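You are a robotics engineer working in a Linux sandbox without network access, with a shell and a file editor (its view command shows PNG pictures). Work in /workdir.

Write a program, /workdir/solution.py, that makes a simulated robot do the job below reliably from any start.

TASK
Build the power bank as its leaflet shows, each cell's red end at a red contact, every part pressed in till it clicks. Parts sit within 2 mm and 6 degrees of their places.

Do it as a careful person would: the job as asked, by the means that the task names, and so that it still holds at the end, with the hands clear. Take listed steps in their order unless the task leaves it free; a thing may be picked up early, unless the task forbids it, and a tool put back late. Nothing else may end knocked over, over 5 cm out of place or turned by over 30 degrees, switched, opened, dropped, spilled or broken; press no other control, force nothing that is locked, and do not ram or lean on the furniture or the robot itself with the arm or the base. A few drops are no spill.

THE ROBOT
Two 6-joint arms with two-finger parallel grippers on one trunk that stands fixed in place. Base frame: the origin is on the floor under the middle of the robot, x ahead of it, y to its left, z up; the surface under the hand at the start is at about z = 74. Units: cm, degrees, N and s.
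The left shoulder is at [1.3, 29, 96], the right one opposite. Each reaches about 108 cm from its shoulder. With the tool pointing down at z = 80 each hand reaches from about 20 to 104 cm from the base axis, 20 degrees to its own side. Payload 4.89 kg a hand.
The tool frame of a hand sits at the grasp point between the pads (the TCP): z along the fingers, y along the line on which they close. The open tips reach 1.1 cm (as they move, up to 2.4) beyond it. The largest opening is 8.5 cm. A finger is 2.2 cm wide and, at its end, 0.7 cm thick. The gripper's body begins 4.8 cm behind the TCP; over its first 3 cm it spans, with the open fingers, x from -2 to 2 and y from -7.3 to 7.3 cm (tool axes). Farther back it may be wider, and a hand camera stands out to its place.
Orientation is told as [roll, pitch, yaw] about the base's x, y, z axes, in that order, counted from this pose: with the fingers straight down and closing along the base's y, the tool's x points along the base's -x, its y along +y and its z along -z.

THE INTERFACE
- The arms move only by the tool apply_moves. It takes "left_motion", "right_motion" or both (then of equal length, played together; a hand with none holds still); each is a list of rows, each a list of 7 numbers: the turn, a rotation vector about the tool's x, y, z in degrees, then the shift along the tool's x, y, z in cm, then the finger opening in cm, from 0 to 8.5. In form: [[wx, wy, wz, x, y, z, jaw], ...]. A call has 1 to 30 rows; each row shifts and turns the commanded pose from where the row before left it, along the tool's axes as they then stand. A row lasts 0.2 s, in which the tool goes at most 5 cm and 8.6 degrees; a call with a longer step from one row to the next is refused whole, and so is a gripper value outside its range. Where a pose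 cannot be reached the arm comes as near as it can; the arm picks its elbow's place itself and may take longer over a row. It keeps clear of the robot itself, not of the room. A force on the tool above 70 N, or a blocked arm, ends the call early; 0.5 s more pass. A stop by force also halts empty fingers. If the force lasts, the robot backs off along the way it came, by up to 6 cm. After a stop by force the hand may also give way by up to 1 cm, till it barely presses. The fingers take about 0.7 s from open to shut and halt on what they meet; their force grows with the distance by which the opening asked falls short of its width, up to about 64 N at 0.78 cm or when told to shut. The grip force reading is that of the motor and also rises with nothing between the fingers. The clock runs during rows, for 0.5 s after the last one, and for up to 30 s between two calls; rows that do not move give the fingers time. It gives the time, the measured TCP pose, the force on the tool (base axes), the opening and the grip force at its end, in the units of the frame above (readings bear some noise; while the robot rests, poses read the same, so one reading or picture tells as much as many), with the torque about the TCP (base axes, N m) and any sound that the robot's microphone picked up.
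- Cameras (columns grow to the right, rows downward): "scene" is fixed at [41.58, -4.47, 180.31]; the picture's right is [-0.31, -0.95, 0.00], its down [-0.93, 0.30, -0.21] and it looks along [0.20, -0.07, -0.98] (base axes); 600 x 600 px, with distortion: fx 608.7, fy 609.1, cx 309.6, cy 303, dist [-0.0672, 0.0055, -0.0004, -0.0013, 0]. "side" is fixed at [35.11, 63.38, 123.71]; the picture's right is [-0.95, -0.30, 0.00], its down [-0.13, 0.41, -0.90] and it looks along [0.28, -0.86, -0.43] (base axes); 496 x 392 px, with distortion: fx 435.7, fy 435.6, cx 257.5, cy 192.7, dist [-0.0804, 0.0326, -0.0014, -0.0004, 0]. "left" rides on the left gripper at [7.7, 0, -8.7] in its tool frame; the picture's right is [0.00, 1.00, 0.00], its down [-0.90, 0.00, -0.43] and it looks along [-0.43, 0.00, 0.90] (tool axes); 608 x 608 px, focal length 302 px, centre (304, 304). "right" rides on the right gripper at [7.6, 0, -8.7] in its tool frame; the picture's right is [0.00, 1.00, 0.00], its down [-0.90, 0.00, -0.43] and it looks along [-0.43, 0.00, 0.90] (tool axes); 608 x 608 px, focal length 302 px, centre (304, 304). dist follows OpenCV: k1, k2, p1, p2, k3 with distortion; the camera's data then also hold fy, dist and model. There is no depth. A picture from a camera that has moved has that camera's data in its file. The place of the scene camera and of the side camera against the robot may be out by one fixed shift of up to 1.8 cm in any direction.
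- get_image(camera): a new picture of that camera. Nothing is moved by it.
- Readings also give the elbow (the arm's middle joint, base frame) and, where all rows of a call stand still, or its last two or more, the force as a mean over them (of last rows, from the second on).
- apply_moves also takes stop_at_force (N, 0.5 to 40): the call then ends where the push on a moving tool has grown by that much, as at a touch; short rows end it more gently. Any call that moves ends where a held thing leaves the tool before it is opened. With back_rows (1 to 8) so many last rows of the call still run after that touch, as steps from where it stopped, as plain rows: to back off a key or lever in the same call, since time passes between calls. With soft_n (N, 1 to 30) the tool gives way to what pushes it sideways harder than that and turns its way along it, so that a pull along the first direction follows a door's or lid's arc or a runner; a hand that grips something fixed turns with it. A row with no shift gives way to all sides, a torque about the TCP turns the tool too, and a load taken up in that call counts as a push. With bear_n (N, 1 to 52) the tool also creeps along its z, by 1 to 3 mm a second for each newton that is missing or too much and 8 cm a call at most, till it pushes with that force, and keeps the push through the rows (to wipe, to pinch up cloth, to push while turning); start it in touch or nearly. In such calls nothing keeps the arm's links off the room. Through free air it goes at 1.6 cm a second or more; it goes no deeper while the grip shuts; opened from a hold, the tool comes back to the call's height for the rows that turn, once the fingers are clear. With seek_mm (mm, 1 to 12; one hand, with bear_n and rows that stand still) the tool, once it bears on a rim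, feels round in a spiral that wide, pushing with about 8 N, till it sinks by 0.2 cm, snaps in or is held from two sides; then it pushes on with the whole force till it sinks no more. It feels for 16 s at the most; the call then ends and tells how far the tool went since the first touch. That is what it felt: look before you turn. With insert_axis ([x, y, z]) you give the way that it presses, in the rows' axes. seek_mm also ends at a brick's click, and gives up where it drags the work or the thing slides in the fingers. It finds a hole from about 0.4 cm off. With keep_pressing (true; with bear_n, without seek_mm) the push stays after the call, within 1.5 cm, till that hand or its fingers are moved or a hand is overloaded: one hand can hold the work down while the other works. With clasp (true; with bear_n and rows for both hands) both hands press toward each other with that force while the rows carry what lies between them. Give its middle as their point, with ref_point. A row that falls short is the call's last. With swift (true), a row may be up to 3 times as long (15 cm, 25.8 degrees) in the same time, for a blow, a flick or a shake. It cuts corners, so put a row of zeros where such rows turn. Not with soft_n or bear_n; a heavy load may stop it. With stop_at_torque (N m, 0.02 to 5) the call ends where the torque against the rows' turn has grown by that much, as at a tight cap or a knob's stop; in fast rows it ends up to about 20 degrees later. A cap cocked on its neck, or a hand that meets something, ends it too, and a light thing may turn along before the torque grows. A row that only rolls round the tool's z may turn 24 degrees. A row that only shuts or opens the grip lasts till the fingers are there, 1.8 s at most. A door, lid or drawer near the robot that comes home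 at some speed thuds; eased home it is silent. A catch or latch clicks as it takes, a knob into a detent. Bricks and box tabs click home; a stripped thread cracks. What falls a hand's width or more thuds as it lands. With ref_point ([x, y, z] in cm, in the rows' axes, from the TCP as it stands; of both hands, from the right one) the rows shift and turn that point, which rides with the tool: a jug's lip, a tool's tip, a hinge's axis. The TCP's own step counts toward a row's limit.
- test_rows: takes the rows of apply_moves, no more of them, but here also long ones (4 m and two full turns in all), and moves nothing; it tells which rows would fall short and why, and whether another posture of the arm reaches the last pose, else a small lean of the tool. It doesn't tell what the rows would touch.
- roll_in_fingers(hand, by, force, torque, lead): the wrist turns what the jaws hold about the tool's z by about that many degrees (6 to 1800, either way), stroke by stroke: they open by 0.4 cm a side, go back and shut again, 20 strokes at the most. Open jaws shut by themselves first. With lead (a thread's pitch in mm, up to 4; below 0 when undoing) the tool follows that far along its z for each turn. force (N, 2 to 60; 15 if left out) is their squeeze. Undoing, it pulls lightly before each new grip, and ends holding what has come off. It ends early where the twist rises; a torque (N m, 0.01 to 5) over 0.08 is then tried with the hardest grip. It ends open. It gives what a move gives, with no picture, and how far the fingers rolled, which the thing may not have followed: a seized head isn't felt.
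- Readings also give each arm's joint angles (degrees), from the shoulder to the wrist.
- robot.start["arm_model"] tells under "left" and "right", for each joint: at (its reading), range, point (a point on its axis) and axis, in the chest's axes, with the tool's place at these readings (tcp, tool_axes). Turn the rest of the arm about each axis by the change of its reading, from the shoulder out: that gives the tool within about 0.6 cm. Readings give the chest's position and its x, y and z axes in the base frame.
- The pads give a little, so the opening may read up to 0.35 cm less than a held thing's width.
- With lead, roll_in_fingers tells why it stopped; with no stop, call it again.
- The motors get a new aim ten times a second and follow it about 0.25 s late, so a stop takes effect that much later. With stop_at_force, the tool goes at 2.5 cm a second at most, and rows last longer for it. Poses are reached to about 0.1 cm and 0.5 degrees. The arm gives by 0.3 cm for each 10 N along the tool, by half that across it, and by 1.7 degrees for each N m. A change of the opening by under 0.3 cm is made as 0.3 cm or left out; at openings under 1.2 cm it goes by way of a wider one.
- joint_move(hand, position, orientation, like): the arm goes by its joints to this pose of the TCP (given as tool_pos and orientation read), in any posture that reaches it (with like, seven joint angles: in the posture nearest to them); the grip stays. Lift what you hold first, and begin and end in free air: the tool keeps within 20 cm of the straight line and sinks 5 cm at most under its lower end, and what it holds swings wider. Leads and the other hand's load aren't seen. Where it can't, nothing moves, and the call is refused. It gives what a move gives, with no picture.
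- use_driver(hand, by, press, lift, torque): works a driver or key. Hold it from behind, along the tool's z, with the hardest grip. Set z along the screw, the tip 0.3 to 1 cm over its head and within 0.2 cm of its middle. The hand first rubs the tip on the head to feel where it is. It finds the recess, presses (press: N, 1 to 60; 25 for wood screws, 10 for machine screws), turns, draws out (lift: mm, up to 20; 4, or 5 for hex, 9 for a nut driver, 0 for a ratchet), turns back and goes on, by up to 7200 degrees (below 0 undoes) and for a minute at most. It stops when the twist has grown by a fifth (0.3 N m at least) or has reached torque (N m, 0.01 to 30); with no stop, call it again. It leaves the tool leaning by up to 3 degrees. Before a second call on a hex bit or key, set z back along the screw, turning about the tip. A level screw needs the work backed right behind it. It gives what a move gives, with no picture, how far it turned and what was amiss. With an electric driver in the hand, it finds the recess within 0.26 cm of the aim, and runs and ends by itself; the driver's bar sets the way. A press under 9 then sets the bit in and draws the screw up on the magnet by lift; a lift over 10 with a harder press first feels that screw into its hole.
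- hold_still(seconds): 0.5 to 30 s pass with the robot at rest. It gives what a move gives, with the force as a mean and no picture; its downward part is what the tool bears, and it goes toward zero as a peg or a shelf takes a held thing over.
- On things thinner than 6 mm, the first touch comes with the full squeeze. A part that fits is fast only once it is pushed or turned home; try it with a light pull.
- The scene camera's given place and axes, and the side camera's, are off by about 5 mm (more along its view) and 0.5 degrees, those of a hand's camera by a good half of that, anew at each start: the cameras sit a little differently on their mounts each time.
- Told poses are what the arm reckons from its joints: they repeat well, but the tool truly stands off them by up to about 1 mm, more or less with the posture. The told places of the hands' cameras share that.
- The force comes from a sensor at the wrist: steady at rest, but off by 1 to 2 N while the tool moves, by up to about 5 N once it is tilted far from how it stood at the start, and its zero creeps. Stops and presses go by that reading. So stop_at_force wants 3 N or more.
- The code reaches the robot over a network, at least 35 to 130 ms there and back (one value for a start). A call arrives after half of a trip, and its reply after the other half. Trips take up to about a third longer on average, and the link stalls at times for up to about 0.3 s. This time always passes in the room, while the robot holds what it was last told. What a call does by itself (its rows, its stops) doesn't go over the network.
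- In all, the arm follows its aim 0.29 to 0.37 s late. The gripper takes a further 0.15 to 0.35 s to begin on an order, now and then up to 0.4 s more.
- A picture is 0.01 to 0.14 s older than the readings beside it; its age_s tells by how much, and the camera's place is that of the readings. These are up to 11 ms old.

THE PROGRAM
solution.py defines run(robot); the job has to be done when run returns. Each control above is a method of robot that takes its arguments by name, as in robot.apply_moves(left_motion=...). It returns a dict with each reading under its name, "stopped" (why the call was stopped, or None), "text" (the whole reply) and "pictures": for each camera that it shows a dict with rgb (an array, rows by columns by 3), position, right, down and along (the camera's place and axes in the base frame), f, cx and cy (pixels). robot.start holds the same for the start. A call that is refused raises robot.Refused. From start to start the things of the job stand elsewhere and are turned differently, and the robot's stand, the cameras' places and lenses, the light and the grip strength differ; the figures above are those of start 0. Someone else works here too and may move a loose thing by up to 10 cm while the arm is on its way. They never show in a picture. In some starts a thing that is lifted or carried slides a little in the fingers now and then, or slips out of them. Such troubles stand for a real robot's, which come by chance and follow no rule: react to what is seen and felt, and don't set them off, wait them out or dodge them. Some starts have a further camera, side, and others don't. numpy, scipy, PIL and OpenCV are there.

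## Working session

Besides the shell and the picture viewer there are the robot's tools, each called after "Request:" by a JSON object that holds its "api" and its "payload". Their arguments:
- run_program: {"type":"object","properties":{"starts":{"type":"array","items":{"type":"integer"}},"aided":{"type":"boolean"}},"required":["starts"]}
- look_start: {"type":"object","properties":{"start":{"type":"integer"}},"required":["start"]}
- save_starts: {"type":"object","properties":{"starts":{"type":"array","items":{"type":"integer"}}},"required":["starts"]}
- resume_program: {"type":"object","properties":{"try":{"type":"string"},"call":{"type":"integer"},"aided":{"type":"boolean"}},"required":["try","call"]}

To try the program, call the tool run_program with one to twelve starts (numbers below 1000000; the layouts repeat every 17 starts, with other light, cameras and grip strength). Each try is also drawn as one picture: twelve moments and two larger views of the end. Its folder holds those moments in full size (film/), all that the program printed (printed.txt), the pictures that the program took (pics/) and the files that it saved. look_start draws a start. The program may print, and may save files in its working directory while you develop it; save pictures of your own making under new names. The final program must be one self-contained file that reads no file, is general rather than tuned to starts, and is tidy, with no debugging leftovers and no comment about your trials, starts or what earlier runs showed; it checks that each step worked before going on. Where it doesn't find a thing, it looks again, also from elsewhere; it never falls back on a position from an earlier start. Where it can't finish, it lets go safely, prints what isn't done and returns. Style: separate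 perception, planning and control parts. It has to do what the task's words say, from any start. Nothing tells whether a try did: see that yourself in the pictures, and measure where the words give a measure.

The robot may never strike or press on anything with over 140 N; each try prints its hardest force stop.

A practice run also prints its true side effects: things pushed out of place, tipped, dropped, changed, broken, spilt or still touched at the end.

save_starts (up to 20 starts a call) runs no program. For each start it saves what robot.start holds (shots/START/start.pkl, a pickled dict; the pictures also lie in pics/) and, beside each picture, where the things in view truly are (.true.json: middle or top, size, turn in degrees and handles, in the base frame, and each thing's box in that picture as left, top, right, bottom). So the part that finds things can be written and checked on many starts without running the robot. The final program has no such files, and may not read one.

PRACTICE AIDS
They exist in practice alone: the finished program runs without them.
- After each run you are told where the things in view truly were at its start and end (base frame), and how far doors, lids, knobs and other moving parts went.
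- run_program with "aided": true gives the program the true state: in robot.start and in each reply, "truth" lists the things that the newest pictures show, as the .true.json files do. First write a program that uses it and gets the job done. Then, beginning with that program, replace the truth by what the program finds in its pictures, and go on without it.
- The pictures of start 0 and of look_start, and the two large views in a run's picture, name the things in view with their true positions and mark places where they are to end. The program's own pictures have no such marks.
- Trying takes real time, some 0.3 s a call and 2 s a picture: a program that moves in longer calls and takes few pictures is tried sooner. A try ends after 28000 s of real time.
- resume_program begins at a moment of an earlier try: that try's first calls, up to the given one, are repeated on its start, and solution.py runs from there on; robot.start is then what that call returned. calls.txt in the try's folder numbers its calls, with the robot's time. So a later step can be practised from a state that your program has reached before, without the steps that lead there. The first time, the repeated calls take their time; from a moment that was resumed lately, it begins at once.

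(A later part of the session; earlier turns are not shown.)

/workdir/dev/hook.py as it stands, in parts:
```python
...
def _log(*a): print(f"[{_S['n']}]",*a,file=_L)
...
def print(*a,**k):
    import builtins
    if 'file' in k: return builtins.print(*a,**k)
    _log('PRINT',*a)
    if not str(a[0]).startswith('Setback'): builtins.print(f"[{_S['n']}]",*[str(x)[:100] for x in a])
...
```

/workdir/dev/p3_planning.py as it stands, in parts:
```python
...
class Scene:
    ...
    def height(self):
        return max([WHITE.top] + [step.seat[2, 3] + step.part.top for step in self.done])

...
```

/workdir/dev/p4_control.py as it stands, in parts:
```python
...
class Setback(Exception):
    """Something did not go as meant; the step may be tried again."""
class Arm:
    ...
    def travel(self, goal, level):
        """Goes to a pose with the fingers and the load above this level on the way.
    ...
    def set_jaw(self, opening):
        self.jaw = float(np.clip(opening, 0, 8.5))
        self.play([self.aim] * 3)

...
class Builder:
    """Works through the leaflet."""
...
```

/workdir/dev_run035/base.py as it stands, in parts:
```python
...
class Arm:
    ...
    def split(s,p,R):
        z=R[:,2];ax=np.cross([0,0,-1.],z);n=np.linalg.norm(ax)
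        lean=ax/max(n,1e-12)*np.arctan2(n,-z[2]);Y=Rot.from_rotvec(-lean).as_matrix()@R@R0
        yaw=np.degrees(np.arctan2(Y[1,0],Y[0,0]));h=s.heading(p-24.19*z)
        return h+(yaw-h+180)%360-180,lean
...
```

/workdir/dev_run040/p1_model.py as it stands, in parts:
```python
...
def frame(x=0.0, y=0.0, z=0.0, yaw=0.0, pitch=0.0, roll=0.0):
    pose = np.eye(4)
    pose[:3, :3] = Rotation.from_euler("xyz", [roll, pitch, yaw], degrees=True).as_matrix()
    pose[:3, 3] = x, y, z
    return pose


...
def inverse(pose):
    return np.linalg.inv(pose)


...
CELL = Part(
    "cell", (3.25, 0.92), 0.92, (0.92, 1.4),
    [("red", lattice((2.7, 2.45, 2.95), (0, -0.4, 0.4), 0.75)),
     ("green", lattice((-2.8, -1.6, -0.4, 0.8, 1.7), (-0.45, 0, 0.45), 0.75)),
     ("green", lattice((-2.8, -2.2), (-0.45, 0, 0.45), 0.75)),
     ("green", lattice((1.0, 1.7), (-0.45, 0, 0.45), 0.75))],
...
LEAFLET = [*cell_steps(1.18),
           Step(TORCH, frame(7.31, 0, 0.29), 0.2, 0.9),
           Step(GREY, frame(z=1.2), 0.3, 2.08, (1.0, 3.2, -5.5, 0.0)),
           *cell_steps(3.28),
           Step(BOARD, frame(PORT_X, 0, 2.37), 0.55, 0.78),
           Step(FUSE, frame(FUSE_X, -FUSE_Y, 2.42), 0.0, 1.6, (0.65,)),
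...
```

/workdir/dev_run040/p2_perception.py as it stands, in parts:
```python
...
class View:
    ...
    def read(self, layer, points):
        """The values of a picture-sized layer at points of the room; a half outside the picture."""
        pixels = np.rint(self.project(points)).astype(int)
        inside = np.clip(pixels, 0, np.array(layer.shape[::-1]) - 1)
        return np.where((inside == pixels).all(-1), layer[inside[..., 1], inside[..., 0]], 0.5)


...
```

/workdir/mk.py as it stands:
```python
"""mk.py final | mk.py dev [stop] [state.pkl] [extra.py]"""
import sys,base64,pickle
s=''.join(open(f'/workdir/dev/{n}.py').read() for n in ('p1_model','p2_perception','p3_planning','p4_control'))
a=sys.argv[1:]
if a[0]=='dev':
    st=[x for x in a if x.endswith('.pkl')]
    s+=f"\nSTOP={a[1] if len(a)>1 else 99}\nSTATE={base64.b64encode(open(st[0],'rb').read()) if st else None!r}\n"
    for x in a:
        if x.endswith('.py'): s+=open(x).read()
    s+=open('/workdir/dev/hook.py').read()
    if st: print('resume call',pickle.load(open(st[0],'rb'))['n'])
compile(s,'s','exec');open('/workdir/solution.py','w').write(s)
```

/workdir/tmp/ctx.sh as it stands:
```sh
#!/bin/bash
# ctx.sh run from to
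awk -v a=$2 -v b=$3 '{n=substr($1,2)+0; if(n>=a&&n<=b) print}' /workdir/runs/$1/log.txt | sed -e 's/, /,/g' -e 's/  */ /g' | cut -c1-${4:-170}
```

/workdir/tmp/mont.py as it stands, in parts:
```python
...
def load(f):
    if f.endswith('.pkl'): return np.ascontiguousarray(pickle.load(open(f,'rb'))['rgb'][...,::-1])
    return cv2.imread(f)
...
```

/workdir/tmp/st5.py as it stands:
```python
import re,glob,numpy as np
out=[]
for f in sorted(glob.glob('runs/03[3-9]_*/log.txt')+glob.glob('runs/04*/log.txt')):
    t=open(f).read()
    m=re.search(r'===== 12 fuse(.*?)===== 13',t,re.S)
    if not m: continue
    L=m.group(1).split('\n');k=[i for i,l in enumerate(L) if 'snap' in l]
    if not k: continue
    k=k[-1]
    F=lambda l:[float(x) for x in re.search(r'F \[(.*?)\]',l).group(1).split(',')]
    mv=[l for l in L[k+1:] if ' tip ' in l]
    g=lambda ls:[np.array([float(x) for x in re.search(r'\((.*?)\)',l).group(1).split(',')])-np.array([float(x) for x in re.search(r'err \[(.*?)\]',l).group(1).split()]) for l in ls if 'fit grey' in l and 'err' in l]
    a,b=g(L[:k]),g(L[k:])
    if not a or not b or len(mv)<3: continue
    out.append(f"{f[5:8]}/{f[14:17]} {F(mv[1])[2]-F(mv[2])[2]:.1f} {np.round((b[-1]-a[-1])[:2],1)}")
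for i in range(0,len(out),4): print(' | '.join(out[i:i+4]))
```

```bash
cd /workdir; cat > tmp/st7.py <<'EOF'
import re,glob,collections
C=collections.Counter();S=collections.defaultdict(list)
for f in sorted(glob.glob('runs/03[3-9]_*/log.txt')+glob.glob('runs/04*/log.txt')):
    kind=None
    for l in open(f):
        m=re.search(r'SEIZE (.*?) \((.*?),(.*?),(.*?)\) .* grazes (\w+) doubt (\S+)',l)
        if m:
            kind=m.group(1)[:6]+(' pinch' if m.group(6) in('1.2','True') else ' foot' if m.group(1)=='fuse' and float(m.group(4))<77 else ' handed' if float(m.group(4))>83 else '');C[kind]+=1;n=int(l[1:l.index(']')])
        if 'PRINT' in l and 'left the tool;' in l and kind: S[kind].append(f"{f[5:8]}/{f[14:17]}+{int(l[1:l.index(']')])-n}");kind=None
for k in sorted(C): print(k,C[k],len(S[k]),*S[k][:9])
EOF
python3 tmp/st7.py; bash tmp/ctx.sh 048_start147 487 496 130
```

```text
cell 457 20 035/47/+4 037/117+4 038/123+4 038/123+4 038/128+4 038/128+4 038/128+3 038/128+4 038/129+4
cell pinch 13 1 037/116+10
contro 68 1 037/117+4
contro pinch 5 0
displa 69 0
displa pinch 16 0
fuse 104 1 043/147+4
fuse foot 37 2 043/147+9 048/147+9
fuse handed 32 0
fuse pinch 77 6 041/131+6 041/131+11 041/131+8 043/147+11 043/147+5 043/147+5
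grey m 64 3 038/123+6 040/123+4 040/123+6
grey m handed 1 0
grey m pinch 2 0
power  73 1 038/129+4
power  handed 8 0
power  pinch 14 1 033/38/+8
top co 80 0
top co handed 1 0
top co pinch 4 0
torch  55 1 041/130+7
torch  pinch 2 0
white  65 3 038/123+4 038/127+3 043/148+4
white  pinch 5 0
window 67 1 041/131+5
window pinch 22 1 041/131+8
[487] l 8 [52.48,-16.58,79.49] [-0.1,-0.1,92.6] tip 3.15 F [-1.6,-1.1,1.8] w 2.11 0.0 
[487] SEIZE fuse (52.50,-16.54,76.39) y92.5 p0.0 r-0.0 w1.10 grazes True doubt False
[488] l 3 [52.48,-16.58,76.85] [0.0,-0.1,92.5] tip 0.51 F [-2.6,-0.6,0.6] w 2.11 0.0 
[489] l 1 [52.49,-16.59,76.75] [-0.1,-0.1,92.5] tip 0.41 F [-1.9,-0.7,0.6] w 2.11 0.0 
[490] l 1 [52.48,-16.58,76.55] [0.0,-0.1,92.5] tip 0.21 F [-1.4,-0.9,0.6] w 2.11 0.0 
[491] l 1 [52.51,-16.59,76.43] [-0.1,-0.1,92.5] tip 0.09 F [-1.5,-0.9,1.2] w 2.11 0.0 
[492] l 1 [52.51,-16.59,76.4] [0.0,0.0,92.5] tip 0.06 F [-0.8,-0.8,2.8] w 2.11 0.3 
[493] l 1 [52.51,-16.59,76.4] [0.0,0.0,92.5] tip 0.06 F [-1.7,0.9,8.5] w 2.11 0.1 
[494] l 3 [52.52,-16.58,76.42] [-0.1,0.1,92.5] tip 0.08 F [-0.9,-2.5,7.6] w 1.08 48.3 
[495] l 4 [52.5,-16.57,77.98] [0.0,0.0,92.5] tip 1.64 F [-1.9,0.7,0.4] w 1.08 49.1 
[496] l 30 [53.85,-10.89,84.23] [-0.2,-13.8,36.2] tip 7.90 F [-0.4,0.1,0.1] w 0.0 36.5 thud stopped in row 13 (left hand): the hel
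[496] PRINT Setback: the left arm stopped: stopped in row 13 (left hand): the held thing left the tool; the commanded pose is now 
```

```bash
cd /workdir; cat > dev/i3.py <<'EOF'

CAP=2300
SKIP=400
_line_up=Builder.line_up;_dropped=set()
def _line_up2(b,step):
    k=LEAFLET.index(step);g=np.random.default_rng(int(abs(b.scene.bank[0,3])*1e5)+k)
    if k not in _dropped and g.random()<(0.12 if step.part is CELL else 0.2 if step.part.is_shell else 0.6):
        _dropped.add(k);arm=b.arm
        at=b.scene.bank@frame(g.uniform(-7,8),g.choice([1,1,1,-1])*(2.55+step.part.half[1]+g.uniform(0.1,0.9)),b.scene.height()+0.8-step.part.bottom,g.uniform(-30,30)*(step.part.half[0]<3))
        arm.travel(at@inverse(arm.grip),b.headroom);_log('INJECT',arm.load.name);arm.set_jaw(arm.gap+1)
        raise Setback('the held thing left the tool (injected)')
    _dropped.add(k)
    return _line_up(b,step)
Builder.line_up=_line_up2
EOF
cat tmp/ev2.py | head -30; python3 mk.py dev 99 dev/i3.py
```

```text
"""ev2.py run [from to] : compact events"""
import re,sys,glob
lo,hi=(int(sys.argv[2]),int(sys.argv[3])) if len(sys.argv)>3 else (0,9999)
mx=int(sys.argv[4]) if len(sys.argv)>4 else 25
for d in sorted(glob.glob(f'/workdir/runs/{sys.argv[1]}*')):
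    print('==',d[14:]);steps=[];cur=None;first=True
    for l in open(d+'/log.txt'):
        m=re.match(r'\[(\d+)\] (.*)',l)
        if not m: continue
        n=int(m[1]);t=m[2].strip()
        if t.startswith('====='): cur=[n,t[6:].split(' t=')[0],[]];steps.append(cur);continue
        if not lo<=n<=hi: continue
        e=None
        if t.startswith('INJECT'): e='INJ'
        elif t.startswith('FIND'):
            m=re.search(r'\ds (\S+) \[(.*?)\] t(\d+) err \[(.*?)\] (\S+) tilt (\d+)',t)
            if m:
                err=sum(float(x)**2 for x in m[4].split())**.5
                e=f"F{float(m[1]):.1f}({','.join(m[2].split())})t{m[3]}/{m[6]}e{err:.1f}"
            else: e='F-' if not re.search(r'\ds \S',t) else 'F?'+t.split('s ',1)[1][:28]
            if cur[2] and cur[2][-1][1].startswith('F') and n-cur[2][-1][0]<8 and not cur[2][-1][1].startswith('F-'): cur[2].pop()
        elif t.startswith('ASIDE'): e='aside'+t.split()[-1]
        elif t.startswith('SLIDE'): e=('topple' if t.split()[1]=='2' else 'slide')+(','.join(t.split('True')[1].split()) if 'True' in t else '-')
        elif t.startswith('survey'):
            if not first: e='survey'
            first=False
        elif t.startswith('PRINT'):
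            t=t[6:].replace('Setback: ','')
            if 'injected' in t or 'is built' in t: continue
            e='SLIP' if 'left the tool' in t else '"'+re.sub(r'\b(the|The) ','',t)[:52]+'"'
```

Request:
{"api": "run_program", "payload": {"starts": [150,151,152,153,154,155], "aided": true}}

```text
start 150: the program ran to its end; ended at 1602 s after 1043 calls; force stops 0; side effects: none; picture: runs/049_start150/film.png
truly, at the start (base frame, cm): white bottom shell middle [56.2, -14.9, 74.7], turned 175.0 degrees; grey middle shell middle [59.7, -45.2, 75.2], turned -144.0 degrees; torch module middle [80.6, -9.2, 75.7], turned -95.0 degrees; green control board middle [83.7, -14.5, 75.8], turned -81.0 degrees; charge display middle [86.2, -8.9, 75.7], turned -77.0 degrees; red blade fuse middle [86.8, -19.3, 75.4], turned -87.0 degrees; red blade fuse middle [81.2, -19.6, 75.4], turned -87.0 degrees; teal top cover middle [83.2, -43.3, 74.6], turned 64.0 degrees; smoked window pane middle [87.1, -25.9, 75.4], turned -94.0 degrees; orange power button middle [71.9, -16.0, 74.6], turned -126.0 degrees; green lithium cell middle [69.7, 10.8, 75.4], turned 176.0 degrees; green lithium cell middle [65.5, 18.9, 74.9], turned -172.0 degrees; green lithium cell middle [79.3, 11.6, 75.4], turned 11.0 degrees; green lithium cell middle [88.4, 8.8, 74.9], turned 76.0 degrees; green lithium cell middle [65.5, -0.3, 75.4], turned -97.0 degrees; green lithium cell middle [71.7, 2.3, 75.4], turned -90.0 degrees
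truly, at the end (base frame, cm): white bottom shell middle [43.9, -6.2, 74.7], turned -87.0 degrees; grey middle shell middle [43.9, -6.2, 76.4], turned -87.0 degrees; torch module middle [44.3, -13.5, 74.7], turned -87.0 degrees; green control board middle [44.3, -13.7, 76.9], turned -87.0 degrees; charge display middle [43.7, -13.7, 77.6], turned -87.0 degrees; red blade fuse middle [45.1, -11.6, 77.2], turned 94.0 degrees; red blade fuse middle [43.3, -11.8, 77.2], turned -87.0 degrees; teal top cover middle [43.9, -6.2, 78.0], turned -87.0 degrees; smoked window pane middle [43.7, -13.7, 78.6], turned -87.0 degrees; orange power button middle [45.8, -13.6, 78.6], turned 32.0 degrees; green lithium cell middle [42.9, -7.7, 77.2], turned -86.0 degrees; green lithium cell middle [42.4, -0.6, 75.1], turned -87.0 degrees; green lithium cell middle [42.4, -0.6, 77.2], turned -86.0 degrees; green lithium cell middle [44.6, -0.5, 77.3], turned -87.0 degrees; green lithium cell middle [42.9, -7.7, 75.1], turned -86.0 degrees; green lithium cell middle [45.1, -7.5, 75.2], turned -87.0 degrees
[1043] The power bank is built; every part clicked in.

start 151: the program ran to its end; ended at 1885 s after 1177 calls; force stops 0; side effects: none; picture: runs/049_start151/film.png
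truly, at the start (base frame, cm): white bottom shell middle [59.2, -22.4, 74.7], turned -21.0 degrees; grey middle shell middle [49.8, -46.7, 75.2], turned -84.0 degrees; torch module middle [74.5, -17.3, 75.7], turned -98.0 degrees; green control board middle [77.3, -22.7, 75.8], turned -84.0 degrees; charge display middle [80.1, -17.3, 75.7], turned -80.0 degrees; red blade fuse middle [80.1, -27.7, 75.4], turned -90.0 degrees; red blade fuse middle [74.5, -27.7, 75.4], turned -90.0 degrees; teal top cover middle [63.7, -54.6, 74.6], turned -78.0 degrees; smoked window pane middle [80.1, -34.3, 75.4], turned -97.0 degrees; orange power button middle [82.8, -10.8, 74.6], turned -76.0 degrees; green lithium cell middle [59.3, 2.0, 75.4], turned 0.0 degrees; green lithium cell middle [66.7, 1.7, 75.4], turned 90.0 degrees; green lithium cell middle [70.9, 1.7, 75.4], turned -90.0 degrees; green lithium cell middle [83.2, 3.8, 74.9], turned 148.0 degrees; green lithium cell middle [62.5, -7.7, 75.4], turned 90.0 degrees; green lithium cell middle [66.7, -7.7, 75.4], turned -90.0 degrees
truly, at the end (base frame, cm): white bottom shell middle [34.1, -18.2, 74.7], turned -88.0 degrees; grey middle shell middle [34.1, -18.2, 76.4], turned -88.0 degrees; torch module middle [34.3, -25.5, 74.7], turned -89.0 degrees; green control board middle [34.3, -25.7, 76.9], turned -89.0 degrees; charge display middle [33.7, -25.7, 77.6], turned -89.0 degrees; red blade fuse middle [35.2, -23.7, 77.3], turned -88.0 degrees; red blade fuse middle [33.4, -23.7, 77.2], turned 92.0 degrees; teal top cover middle [34.1, -18.2, 78.0], turned -88.0 degrees; smoked window pane middle [33.7, -25.7, 78.6], turned -88.0 degrees; orange power button middle [35.8, -25.6, 78.6], turned -118.0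 degrees; green lithium cell middle [32.9, -12.5, 75.1], turned -88.0 degrees; green lithium cell middle [33.1, -19.6, 77.3], turned -88.0 degrees; green lithium cell middle [35.1, -12.5, 75.2], turned -88.0 degrees; green lithium cell middle [35.1, -12.5, 77.2], turned -89.0 degrees; green lithium cell middle [33.1, -19.6, 75.2], turned -89.0 degrees; green lithium cell middle [35.3, -19.6, 75.2], turned -88.0 degrees
[1090] The window pane is pressed down to its depth, but no click was heard.
[1177] The power bank is built; every part clicked in.

start 152: the program ran to its end; ended at 1429 s after 876 calls; force stops 0; side effects: none; picture: runs/049_start152/film.png
truly, at the start (base frame, cm): white bottom shell middle [49.9, -23.0, 74.7], turned 163.0 degrees; grey middle shell middle [55.5, -40.6, 75.2], turned -86.0 degrees; torch module middle [70.0, -17.9, 75.7], turned -104.0 degrees; green control board middle [72.2, -23.6, 75.8], turned -90.0 degrees; charge display middle [75.6, -18.6, 75.7], turned -86.0 degrees; red blade fuse middle [74.4, -28.9, 75.4], turned -96.0 degrees; red blade fuse middle [68.9, -28.3, 75.4], turned -96.0 degrees; teal top cover middle [71.0, -52.1, 74.6], turned -9.0 degrees; smoked window pane middle [73.7, -35.5, 75.4], turned -103.0 degrees; orange power button middle [44.2, -44.8, 74.6], turned -22.0 degrees; green lithium cell middle [48.6, 14.1, 74.9], turned 16.0 degrees; green lithium cell middle [61.7, 6.7, 75.4], turned 90.0 degrees; green lithium cell middle [65.9, 6.7, 75.4], turned -90.0 degrees; green lithium cell middle [79.8, 9.9, 74.9], turned -108.0 degrees; green lithium cell middle [57.5, -2.7, 75.4], turned 90.0 degrees; green lithium cell middle [61.7, -2.7, 75.4], turned -90.0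 degrees
truly, at the end (base frame, cm): white bottom shell middle [37.0, -18.6, 74.7], turned -92.0 degrees; grey middle shell middle [37.0, -18.6, 76.4], turned -92.0 degrees; torch module middle [36.7, -25.9, 74.7], turned -92.0 degrees; green control board middle [36.7, -26.0, 76.9], turned -92.0 degrees; charge display middle [36.1, -26.0, 77.6], turned -92.0 degrees; red blade fuse middle [35.9, -24.0, 77.2], turned -92.0 degrees; teal top cover middle [37.0, -18.6, 78.0], turned -92.0 degrees; smoked window pane middle [36.1, -26.0, 78.6], turned -92.0 degrees; orange power button middle [38.2, -26.1, 78.6], turned -55.0 degrees; green lithium cell middle [36.0, -12.8, 75.2], turned -92.0 degrees; green lithium cell middle [38.0, -20.0, 77.2], turned -92.0 degrees; green lithium cell middle [38.2, -12.9, 75.2], turned -92.0 degrees; green lithium cell middle [38.2, -12.9, 77.3], turned -92.0 degrees; green lithium cell middle [35.8, -19.9, 75.2], turned -92.0 degrees; green lithium cell middle [38.0, -20.0, 75.2], turned -92.0 degrees; green lithium cell middle [35.8, -19.9, 77.3], turned -92.0 degrees
[876] The power bank is built; every part clicked in.

start 153: the program ran to its end; ended at 1617 s after 980 calls; force stops 0; side effects: none; picture: runs/049_start153/film.png
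truly, at the start (base frame, cm): white bottom shell middle [50.9, -24.0, 74.7], turned 169.0 degrees; grey middle shell middle [59.6, -43.4, 75.2], turned 94.0 degrees; torch module middle [76.2, -12.6, 75.7], turned -96.0 degrees; green control board middle [79.3, -17.9, 75.8], turned -82.0 degrees; charge display middle [81.8, -12.4, 75.7], turned -78.0 degrees; red blade fuse middle [82.3, -22.8, 75.4], turned -88.0 degrees; red blade fuse middle [76.7, -23.0, 75.4], turned -88.0 degrees; teal top cover middle [75.8, -47.6, 74.6], turned 69.0 degrees; smoked window pane middle [82.5, -29.4, 75.4], turned -95.0 degrees; orange power button middle [76.1, -4.4, 74.6], turned -1.0 degrees; green lithium cell middle [54.3, -2.1, 74.9], turned -118.0 degrees; green lithium cell middle [72.3, 16.5, 75.4], turned 84.0 degrees; green lithium cell middle [76.5, 16.1, 75.4], turned -96.0 degrees; green lithium cell middle [80.7, 15.7, 75.4], turned -96.0 degrees; green lithium cell middle [60.1, -8.5, 74.9], turned -105.0 degrees; green lithium cell middle [71.3, 7.2, 75.4], turned -96.0 degrees
truly, at the end (base frame, cm): white bottom shell middle [38.0, -12.4, 74.7], turned -90.0 degrees; grey middle shell middle [38.0, -12.4, 76.4], turned -90.0 degrees; torch module middle [37.9, -19.7, 74.7], turned -90.0 degrees; green control board middle [37.9, -19.9, 76.9], turned -90.0 degrees; charge display middle [37.3, -19.9, 77.6], turned -90.0 degrees; red blade fuse middle [38.9, -17.9, 77.2], turned -91.0 degrees; red blade fuse middle [37.1, -17.9, 77.2], turned -90.0 degrees; teal top cover middle [38.0, -12.4, 78.0], turned -90.0 degrees; smoked window pane middle [37.4, -19.9, 78.6], turned -90.0 degrees; orange power button middle [39.5, -19.9, 78.6], turned 106.0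 degrees; green lithium cell middle [36.8, -13.8, 75.2], turned -90.0 degrees; green lithium cell middle [39.1, -13.8, 77.2], turned -90.0 degrees; green lithium cell middle [36.8, -6.7, 77.2], turned -90.0 degrees; green lithium cell middle [39.1, -6.7, 77.3], turned -90.0 degrees; green lithium cell middle [39.1, -13.8, 75.1], turned -90.0 degrees; green lithium cell middle [36.8, -6.7, 75.2], turned -90.0 degrees
[980] The power bank is built; every part clicked in.

start 154: the program ran to its end; ended at 1459 s after 927 calls; force stops 0; side effects: none; picture: runs/049_start154/film.png
truly, at the start (base frame, cm): white bottom shell middle [65.4, -24.6, 74.7], turned -96.0 degrees; grey middle shell middle [47.6, -29.1, 75.2], turned -20.0 degrees; torch module middle [74.6, -8.3, 75.7], turned -98.0 degrees; green control board middle [77.4, -13.7, 75.8], turned -84.0 degrees; charge display middle [80.2, -8.3, 75.7], turned -80.0 degrees; red blade fuse middle [80.2, -18.7, 75.4], turned -90.0 degrees; red blade fuse middle [74.6, -18.7, 75.4], turned -90.0 degrees; teal top cover middle [75.4, -45.3, 74.6], turned -105.0 degrees; smoked window pane middle [80.1, -25.3, 75.4], turned -97.0 degrees; orange power button middle [55.5, -9.4, 74.6], turned 68.0 degrees; green lithium cell middle [43.9, 10.4, 74.9], turned 18.0 degrees; green lithium cell middle [67.0, 21.7, 74.9], turned -41.0 degrees; green lithium cell middle [70.9, 11.7, 75.4], turned -90.0 degrees; green lithium cell middle [75.1, 11.7, 75.4], turned -90.0 degrees; green lithium cell middle [54.3, 9.5, 74.9], turned -15.0 degrees; green lithium cell middle [66.7, 2.3, 75.4], turned -90.0 degrees
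truly, at the end (base frame, cm): white bottom shell middle [36.2, 1.7, 74.7], turned -91.0 degrees; grey middle shell middle [36.2, 1.7, 76.4], turned -91.0 degrees; torch module middle [36.1, -5.6, 74.7], turned -91.0 degrees; green control board middle [36.1, -5.7, 76.9], turned -92.0 degrees; charge display middle [35.5, -5.7, 77.6], turned -91.0 degrees; red blade fuse middle [37.1, -3.8, 77.2], turned -89.0 degrees; red blade fuse middle [35.3, -3.8, 77.2], turned 89.0 degrees; teal top cover middle [36.2, 1.7, 78.0], turned -91.0 degrees; smoked window pane middle [35.5, -5.7, 78.6], turned -91.0 degrees; orange power button middle [37.6, -5.8, 78.6], turned 27.0 degrees; green lithium cell middle [35.1, 0.3, 75.2], turned -91.0 degrees; green lithium cell middle [37.4, 7.4, 75.2], turned -91.0 degrees; green lithium cell middle [35.2, 7.4, 75.2], turned -91.0 degrees; green lithium cell middle [37.3, 0.3, 77.3], turned -91.0 degrees; green lithium cell middle [37.4, 7.4, 77.3], turned -91.0 degrees; green lithium cell middle [37.3, 0.3, 75.1], turned -90.0 degrees
[927] The power bank is built; every part clicked in.

start 155: the program ran to its end; ended at 2603 s after 1482 calls; force stops 0; side effects: pb window on the floor; picture: runs/049_start155/film.png
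truly, at the start (base frame, cm): white bottom shell middle [58.7, -12.6, 74.7], turned 138.0 degrees; grey middle shell middle [50.9, -36.8, 75.2], turned -145.0 degrees; torch module middle [79.5, -7.3, 75.7], turned -98.0 degrees; green control board middle [82.3, -12.7, 75.8], turned -84.0 degrees; charge display middle [85.1, -7.3, 75.7], turned -80.0 degrees; red blade fuse middle [85.1, -17.7, 75.4], turned -90.0 degrees; red blade fuse middle [79.5, -17.7, 75.4], turned -90.0 degrees; teal top cover middle [75.2, -41.1, 74.6], turned 76.0 degrees; smoked window pane middle [85.1, -24.3, 75.4], turned -97.0 degrees; orange power button middle [72.6, -16.1, 74.6], turned 127.0 degrees; green lithium cell middle [50.3, 7.4, 74.9], turned -45.0 degrees; green lithium cell middle [71.7, 11.7, 75.4], turned 90.0 degrees; green lithium cell middle [72.6, 21.0, 74.9], turned 14.0 degrees; green lithium cell middle [80.1, 11.7, 75.4], turned -90.0 degrees; green lithium cell middle [57.7, -1.8, 74.9], turned -1.0 degrees; green lithium cell middle [71.7, 2.3, 75.4], turned -90.0 degrees
truly, at the end (base frame, cm): 
[1399] FAILED 15 window pane 
[1482] The power bank is built; every part clicked in.
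```

```bash
cd /workdir; python3 - <<'EOF'
s=open('tmp/ev2.py').read()
s=s.replace("        elif t.startswith('ASIDE')","        elif t.startswith('SEIZE white') and cur[1][0].isdigit(): e='SHIFT'+t.split()[4].split(',')[0]\n        elif t.startswith('ASIDE')")
open('tmp/ev2.py','w').write(s)
EOF
python3 tmp/ev2.py 049 | cut -c1-420; python3 tmp/st5.py | tail -2
```

```text
== 049_start150
 calibrate  [29-70]: 47:"views of bottom shell disagree" 
 0 cell [89-201]: 97:INJ 116:F1.1(51.6,-6.4,74.9)t0/34e0.1 120:aside0 F1.1(58.5,-8.4,74.9)t0/34e0.1 158:"cell lies aslant in its bay" F1.2(47.2,-11.7,75.9)t0/34e0.1 
 2 cell [233-311]: 241:INJ 260:F1.2(43.9,-10.3,74.9)t0/1e0.1 264:aside0 F1.1(58.1,-10.7,75.)t0/33e0.1 
 7 cell [440-534]: 462:"cell lies aslant in its bay" 479:F1.0(49.,-11.5,78.1)t10/123e2.4 488:aside-10 F1.2(57.7,-9.6,74.9)t0/7e9.0 
 8 cell [534-599]: 555:"cell lies aslant in its bay" 572:F1.2(46.3,-4.6,78.)t4/12e0.0 
 12 fuse [686-804]: 694:INJ 713:F0.9(52.2,-4.3,74.6)t88/90e0.1 725:topple[,0.8,-1.5] F1.3(52.5,-5.,74.2)t77/90e0.1 738:SHIFT(47.84 F1.2(52.6,-5.,74.3)t78/90e0.2 
 15 window pane [870-970]: 878:INJ 897:F1.7(39.5,-2.1,74.2)t0/0e0.1 898:SHIFT(43.83 F1.9(39.5,-2.1,74.2)t0/0e0.1 924:aside0 F1.9(58.1,-10.,74.2)t0/0e0.1 
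 16 power button [970--1]: 978:INJ 998:F0.8(51.5,-5.1,74.7)t0/0e0.2 1000:SHIFT(47.96 F1.0(51.5,-5.2,74.6)t0/0e0.1 
== 049_start151
 7 cell [275-353]: 283:INJ 302:F0.6(48.6,-9.,74.9)t0/4e3.6 307:aside0 F1.1(53.2,-10.3,74.9)t0/4e7.4 
 8 cell [353-437]: 367:INJ 386:F0.9(48.4,-12.7,75.)t0/4e2.9 391:aside0 F1.1(53.9,-10.7,74.9)t0/4e8.0 
 11 fuse [496-604]: 504:INJ 523:F1.0(48.4,-16.5,74.1)t75/90e0.2 524:SHIFT(44.91 F1.3(48.4,-16.5,74.2)t83/90e0.1 
 12 fuse [604-728]: 613:INJ 632:F0.9(43.7,-11.7,74.3)t99/90e0.2 633:SHIFT(39.99 F1.3(43.6,-11.7,74.2)t89/90e0.2 659:"fingers did not close on fuse" F1.3(43.8,-12.,74.2)t75/90e0.1 
 13 display [728-798]: 736:INJ 755:F1.9(40.1,-6.4,74.5)t0/0e0.2 757:SHIFT(36.00 F1.9(40.1,-6.4,74.5)t0/0e0.2 
 15 window pane [836-1092]: 844:INJ 861:F1.9(40.4,-20.2,74.2)t0/180e0.2 862:SHIFT(34.05 F2.0(40.4,-20.2,74.2)t0/180e0.2 887:aside-5 F1.9(54.,-10.,74.2)t0/180e0.1 949:"window pane has not clicked in" F1.9(33.,-25.4,78.7)t0/176e0.2 971:SLIP F1.8(32.8,-25.5,78.7)t0/180e0.3 1018:"window pane has not clicked in" F1.9(33.,-25.5,78.7)t0/180e0.3 1042:"fingers did not close on window pane" F1.9(33.2,-25.5,78.7)t0/180e0.2 1090
 16 power button [1092--1]: 1101:INJ 1116:F1.1(29.7,-14.5,74.7)t60/0e0.1 1117:SHIFT(33.51 1121:"right arm stopped: stopped in row 3 (right hand): fo" F1.1(29.7,-14.6,74.6)t0/0e0.1 1135:SHIFT(33.81 1139:"right arm stopped: stopped in row 3 (right hand): fo" F1.1(29.7,-14.6,74.6)t0/0e0.1 
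== 049_start152
 5 grey middle shell [216-277]: 224:INJ 241:F1.9(38.8,-14.9,75.2)t0/0e0.1 
 10 control board [401-469]: 409:INJ 428:F1.7(50.4,-5.3,74.6)t0/0e0.1 429:SHIFT(44.90 F1.8(50.4,-5.3,74.6)t0/0e0.1 
 11 fuse [469-597]: 477:INJ 496:F0.5(43.7,-8.3,75.3)t105/9e0.7 507:aside35 F1.1(54.,-12.,74.5)t87/90e0.0 539:topple[-1.2,-1.2] F1.1(53.5,-12.5,74.2)t94/90e0.1 
 15 window pane [703-806]: 711:INJ 731:F1.8(45.3,-7.4,74.2)t0/0e0.1 733:SHIFT(40.82 F1.9(45.3,-7.4,74.2)t0/0e0.1 758:aside0 F1.9(54.,-12.,74.2)t0/0e0.1 
 16 power button [806--1]: 814:INJ 834:F0.8(41.8,-4.,74.7)t0/0e0.1 836:SHIFT(37.89 F1.0(41.8,-3.9,74.6)t0/0e0.1 
== 049_start153
 1 cell [95-172]: 103:INJ 122:F1.2(48.8,-14.9,74.9)t0/0e0.1 126:aside0 F1.1(54.9,-9.2,74.9)t0/34e0.0 
 4 torch module [234-302]: 242:INJ 261:F1.9(49.1,-16.9,74.5)t0/0e0.1 262:SHIFT(44.91 F1.9(49.1,-16.9,74.5)t0/0e0.1 
 7 cell [363-439]: 372:SLIP 390:F1.2(60.,13.7,74.9)t0/152e0.0 395:SLIP F1.2(54.1,1.6,74.9)t0/60e0.1 
 8 cell [439-517]: 447:INJ 466:F1.1(43.8,-13.2,74.9)t0/34e0.1 470:aside0 F1.1(52.5,-9.6,74.9)t0/34e0.0 
 10 control board [546-666]: 555:INJ 570:F1.7(34.7,-9.1,74.6)t0/0e0.1 571:SHIFT(39.91 F1.7(34.6,-9.2,74.6)t0/0e0.1 589:SLIP F1.7(44.3,-17.8,77.4)t15/15e0.1 617:aside10 F1.7(53.7,-10.1,74.6)t0/0e0.0 
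 12 fuse [693-812]: 701:INJ 720:F0.8(48.8,-10.4,74.2)t96/90e0.1 721:SHIFT(44.92 F1.2(48.9,-10.5,74.2)t88/90e0.1 746:aside0 F1.2(53.9,-9.9,74.1)t79/90e0.1 
 16 power button [909--1]: 917:INJ 936:F0.8(44.8,-12.,74.6)t0/0e0.1 937:SHIFT(40.85 F1.0(44.8,-11.9,74.7)t0/0e0.1 
== 049_start154
 0 cell [66-144]: 74:INJ 93:F1.1(44.7,-3.9,74.9)t0/3e0.1 97:aside0 F1.1(55.9,-17.3,74.9)t0/33e0.1 
 4 torch module [233-298]: 241:INJ 258:F1.9(36.7,-2.,74.4)t0/0e0.1 259:SHIFT(41.11 F1.9(36.7,-1.9,74.4)t0/0e0.1 
 7 cell [361-440]: 369:INJ 388:F1.1(40.9,3.8,74.9)t0/2e0.1 392:aside0 F1.1(56.1,-17.4,74.9)t0/28e0.1 
 9 cell [472-534]: 482:survey 490:SLIP 508:F1.2(51.2,9.9,74.9)t0/92e0.1 
 11 fuse [565-654]: 574:INJ 593:F0.6(49.,-9.6,74.1)t78/90e0.1 594:SHIFT(45.14 F1.3(49.,-9.6,74.1)t75/90e0.1 
 13 display [688-746]: 696:INJ 711:F1.9(35.6,-7.8,74.4)t0/0e0.1 712:SHIFT(39.94 F1.9(35.6,-7.7,74.4)t0/0e0.1 
 15 window pane [781-855]: 789:INJ 809:F1.8(49.5,-1.6,74.2)t0/0e0.1 811:SHIFT(44.99 F1.7(49.5,-1.5,74.2)t0/0e0.1 
 16 power button [855--1]: 863:INJ 883:F0.8(44.,-2.1,74.6)t0/0e0.1 885:SHIFT(40.05 F1.0(44.,-2.1,74.7)t0/0e0.1 
== 049_start155
 lay_out_shell  [0-73]: 19:SLIP 37:F1.7(41.9,-4.,74.8)t0/0e0.2 42:"fingers did not close on white bottom shell" F1.6(34.7,-8.6,74.8)t0/0e0.1 
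 4 torch module [226-294]: 234:INJ 253:F1.9(46.3,-9.6,74.4)t0/0e0.1 254:SHIFT(41.96 F1.9(46.2,-9.7,74.4)t0/0e0.1 
 6 cell [328-381]: 336:SLIP 354:F1.2(50.7,-1.8,74.9)t0/9e11.5 
 7 cell [381-438]: 389:SLIP 407:F1.0(71.8,-0.8,75.4)t0/2e15.0 
 10 control board [499-569]: 508:INJ 527:F1.6(42.8,3.2,74.6)t0/0e0.1 528:SHIFT(38.02 F1.8(42.8,3.2,74.6)t0/0e0.1 
 11 fuse [569-826]: 577:INJ 594:F1.0(36.3,1.4,74.2)t88/90e0.0 600:SLIP F1.0(36.3,1.9,74.3)t91/90e0.1 621:SLIP F1.0(36.4,1.4,74.3)t88/90e0.1 636:slide- 642:SLIP F1.0(36.5,1.4,74.3)t88/90e0.1 663:SLIP F1.0(36.5,1.,74.3)t91/90e0.1 686:"fingers did not close on fuse" F1.0(36.5,1.2,74.3)t89/90e0.1 701:slide- 709:"fingers did not close on fuse" F1.1(36.5,1.5,74.2)t88/90e0.1 732:"fingers did not close on fuse" F1.0(36.6,1.7
 12 fuse [826-932]: 835:INJ 852:F1.0(40.5,-3.4,74.6)t89/90e0.1 864:topple[,0.6,-1.6] F1.3(40.7,-4.1,74.2)t74/90e0.1 
 15 window pane [998-1404]: 1006:INJ 1025:F?0.28 [30.1  4.4 77.7] t13 1032:"fingers did not close on window pane" F?0.29 [ 89.4 -25.   74.5] t14 1057:"something is in way of fingers at window pane" F?1.76 [ 85.3 -24.5  74.5] t0  1081:slide[,0.1,-5.,] F?0.30 [ 89.4 -31.6  74.6] t18 1097:"right arm stopped: stopped in row 3 (right hand): fo" F?0.30 [ 89.4 -29.2  74.5] t16 1112:"right arm stopped: stopped in row 3 (righ
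 16 power button [1404--1]: 1412:INJ 1429:F?0.74 [36.4 -1.4 74.6] t0 1437:aside-10 F?1.04 [ 54.9 -10.   74.6] t0  
049/151 -0.4 [0. 0.] | 049/152 -2.6 [-0.2 -0.1] | 049/153 0.7 [-0.2  0. ] | 049/154 -1.4 [-0.2 -0.1]
049/155 -2.4 [-0.1 -0.2]
```

```bash
cd /workdir; ls; wc -l dev/p*.py; cat mk.py; ls tmp | head -80
```

```text
dev
dev_ctx4_backup
dev_ctx5_backup
dev_run025
dev_run030
dev_run035
dev_run040
mk.py
pics
runs
shots
solution.py
start0
tmp
   414 dev/p1_model.py
   647 dev/p2_perception.py
   526 dev/p3_planning.py
   824 dev/p4_control.py
     1 dev/plain.py
  2412 total
"""mk.py final | mk.py dev [stop] [state.pkl] [extra.py]"""
import sys,base64,pickle
s=''.join(open(f'/workdir/dev/{n}.py').read() for n in ('p1_model','p2_perception','p3_planning','p4_control'))
a=sys.argv[1:]
if a[0]=='dev':
    st=[x for x in a if x.endswith('.pkl')]
    s+=f"\nSTOP={a[1] if len(a)>1 else 99}\nSTATE={base64.b64encode(open(st[0],'rb').read()) if st else None!r}\n"
    for x in a:
        if x.endswith('.py'): s+=open(x).read()
    s+=open('/workdir/dev/hook.py').read()
    if st: print('resume call',pickle.load(open(st[0],'rb'))['n'])
compile(s,'s','exec');open('/workdir/solution.py','w').write(s)
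_pp.py
a.png
b.png
ba.py
c.png
cal2.py
cells.py
cells2.py
cellwin.py
chk.py
cr.py
ctx.sh
ds.py
e.py
e1.py
e2.py
e3.py
e4.py
e5.py
e90.py
e91.py
ed.py
ev.sh
ev2.py
fd.py
fus.py
geo.py
idx.pkl
idx.py
inhand.py
lv.py
m0.png
m1.png
m2.png
mkx.py
mont.py
mx.py
o1.txt
o2.txt
pt.py
pv.py
q1.py
q2.py
q3.py
q4.py
q5.py
rs.pkl
rs.py
rs_x.py
shells.py
show.py
slips.py
slips2.py
st.py
st5.py
st6.py
st7.py
sumlog.py
sv.py
t.py
t1.py
t2.py
t3.py
t4.py
t5.py
t6.py
t7.py
t8.py
tab.py
tall.py
tbut.py
tcal.py
tf.py
tinv.py
tp.py
tpane.py
xs.py
```

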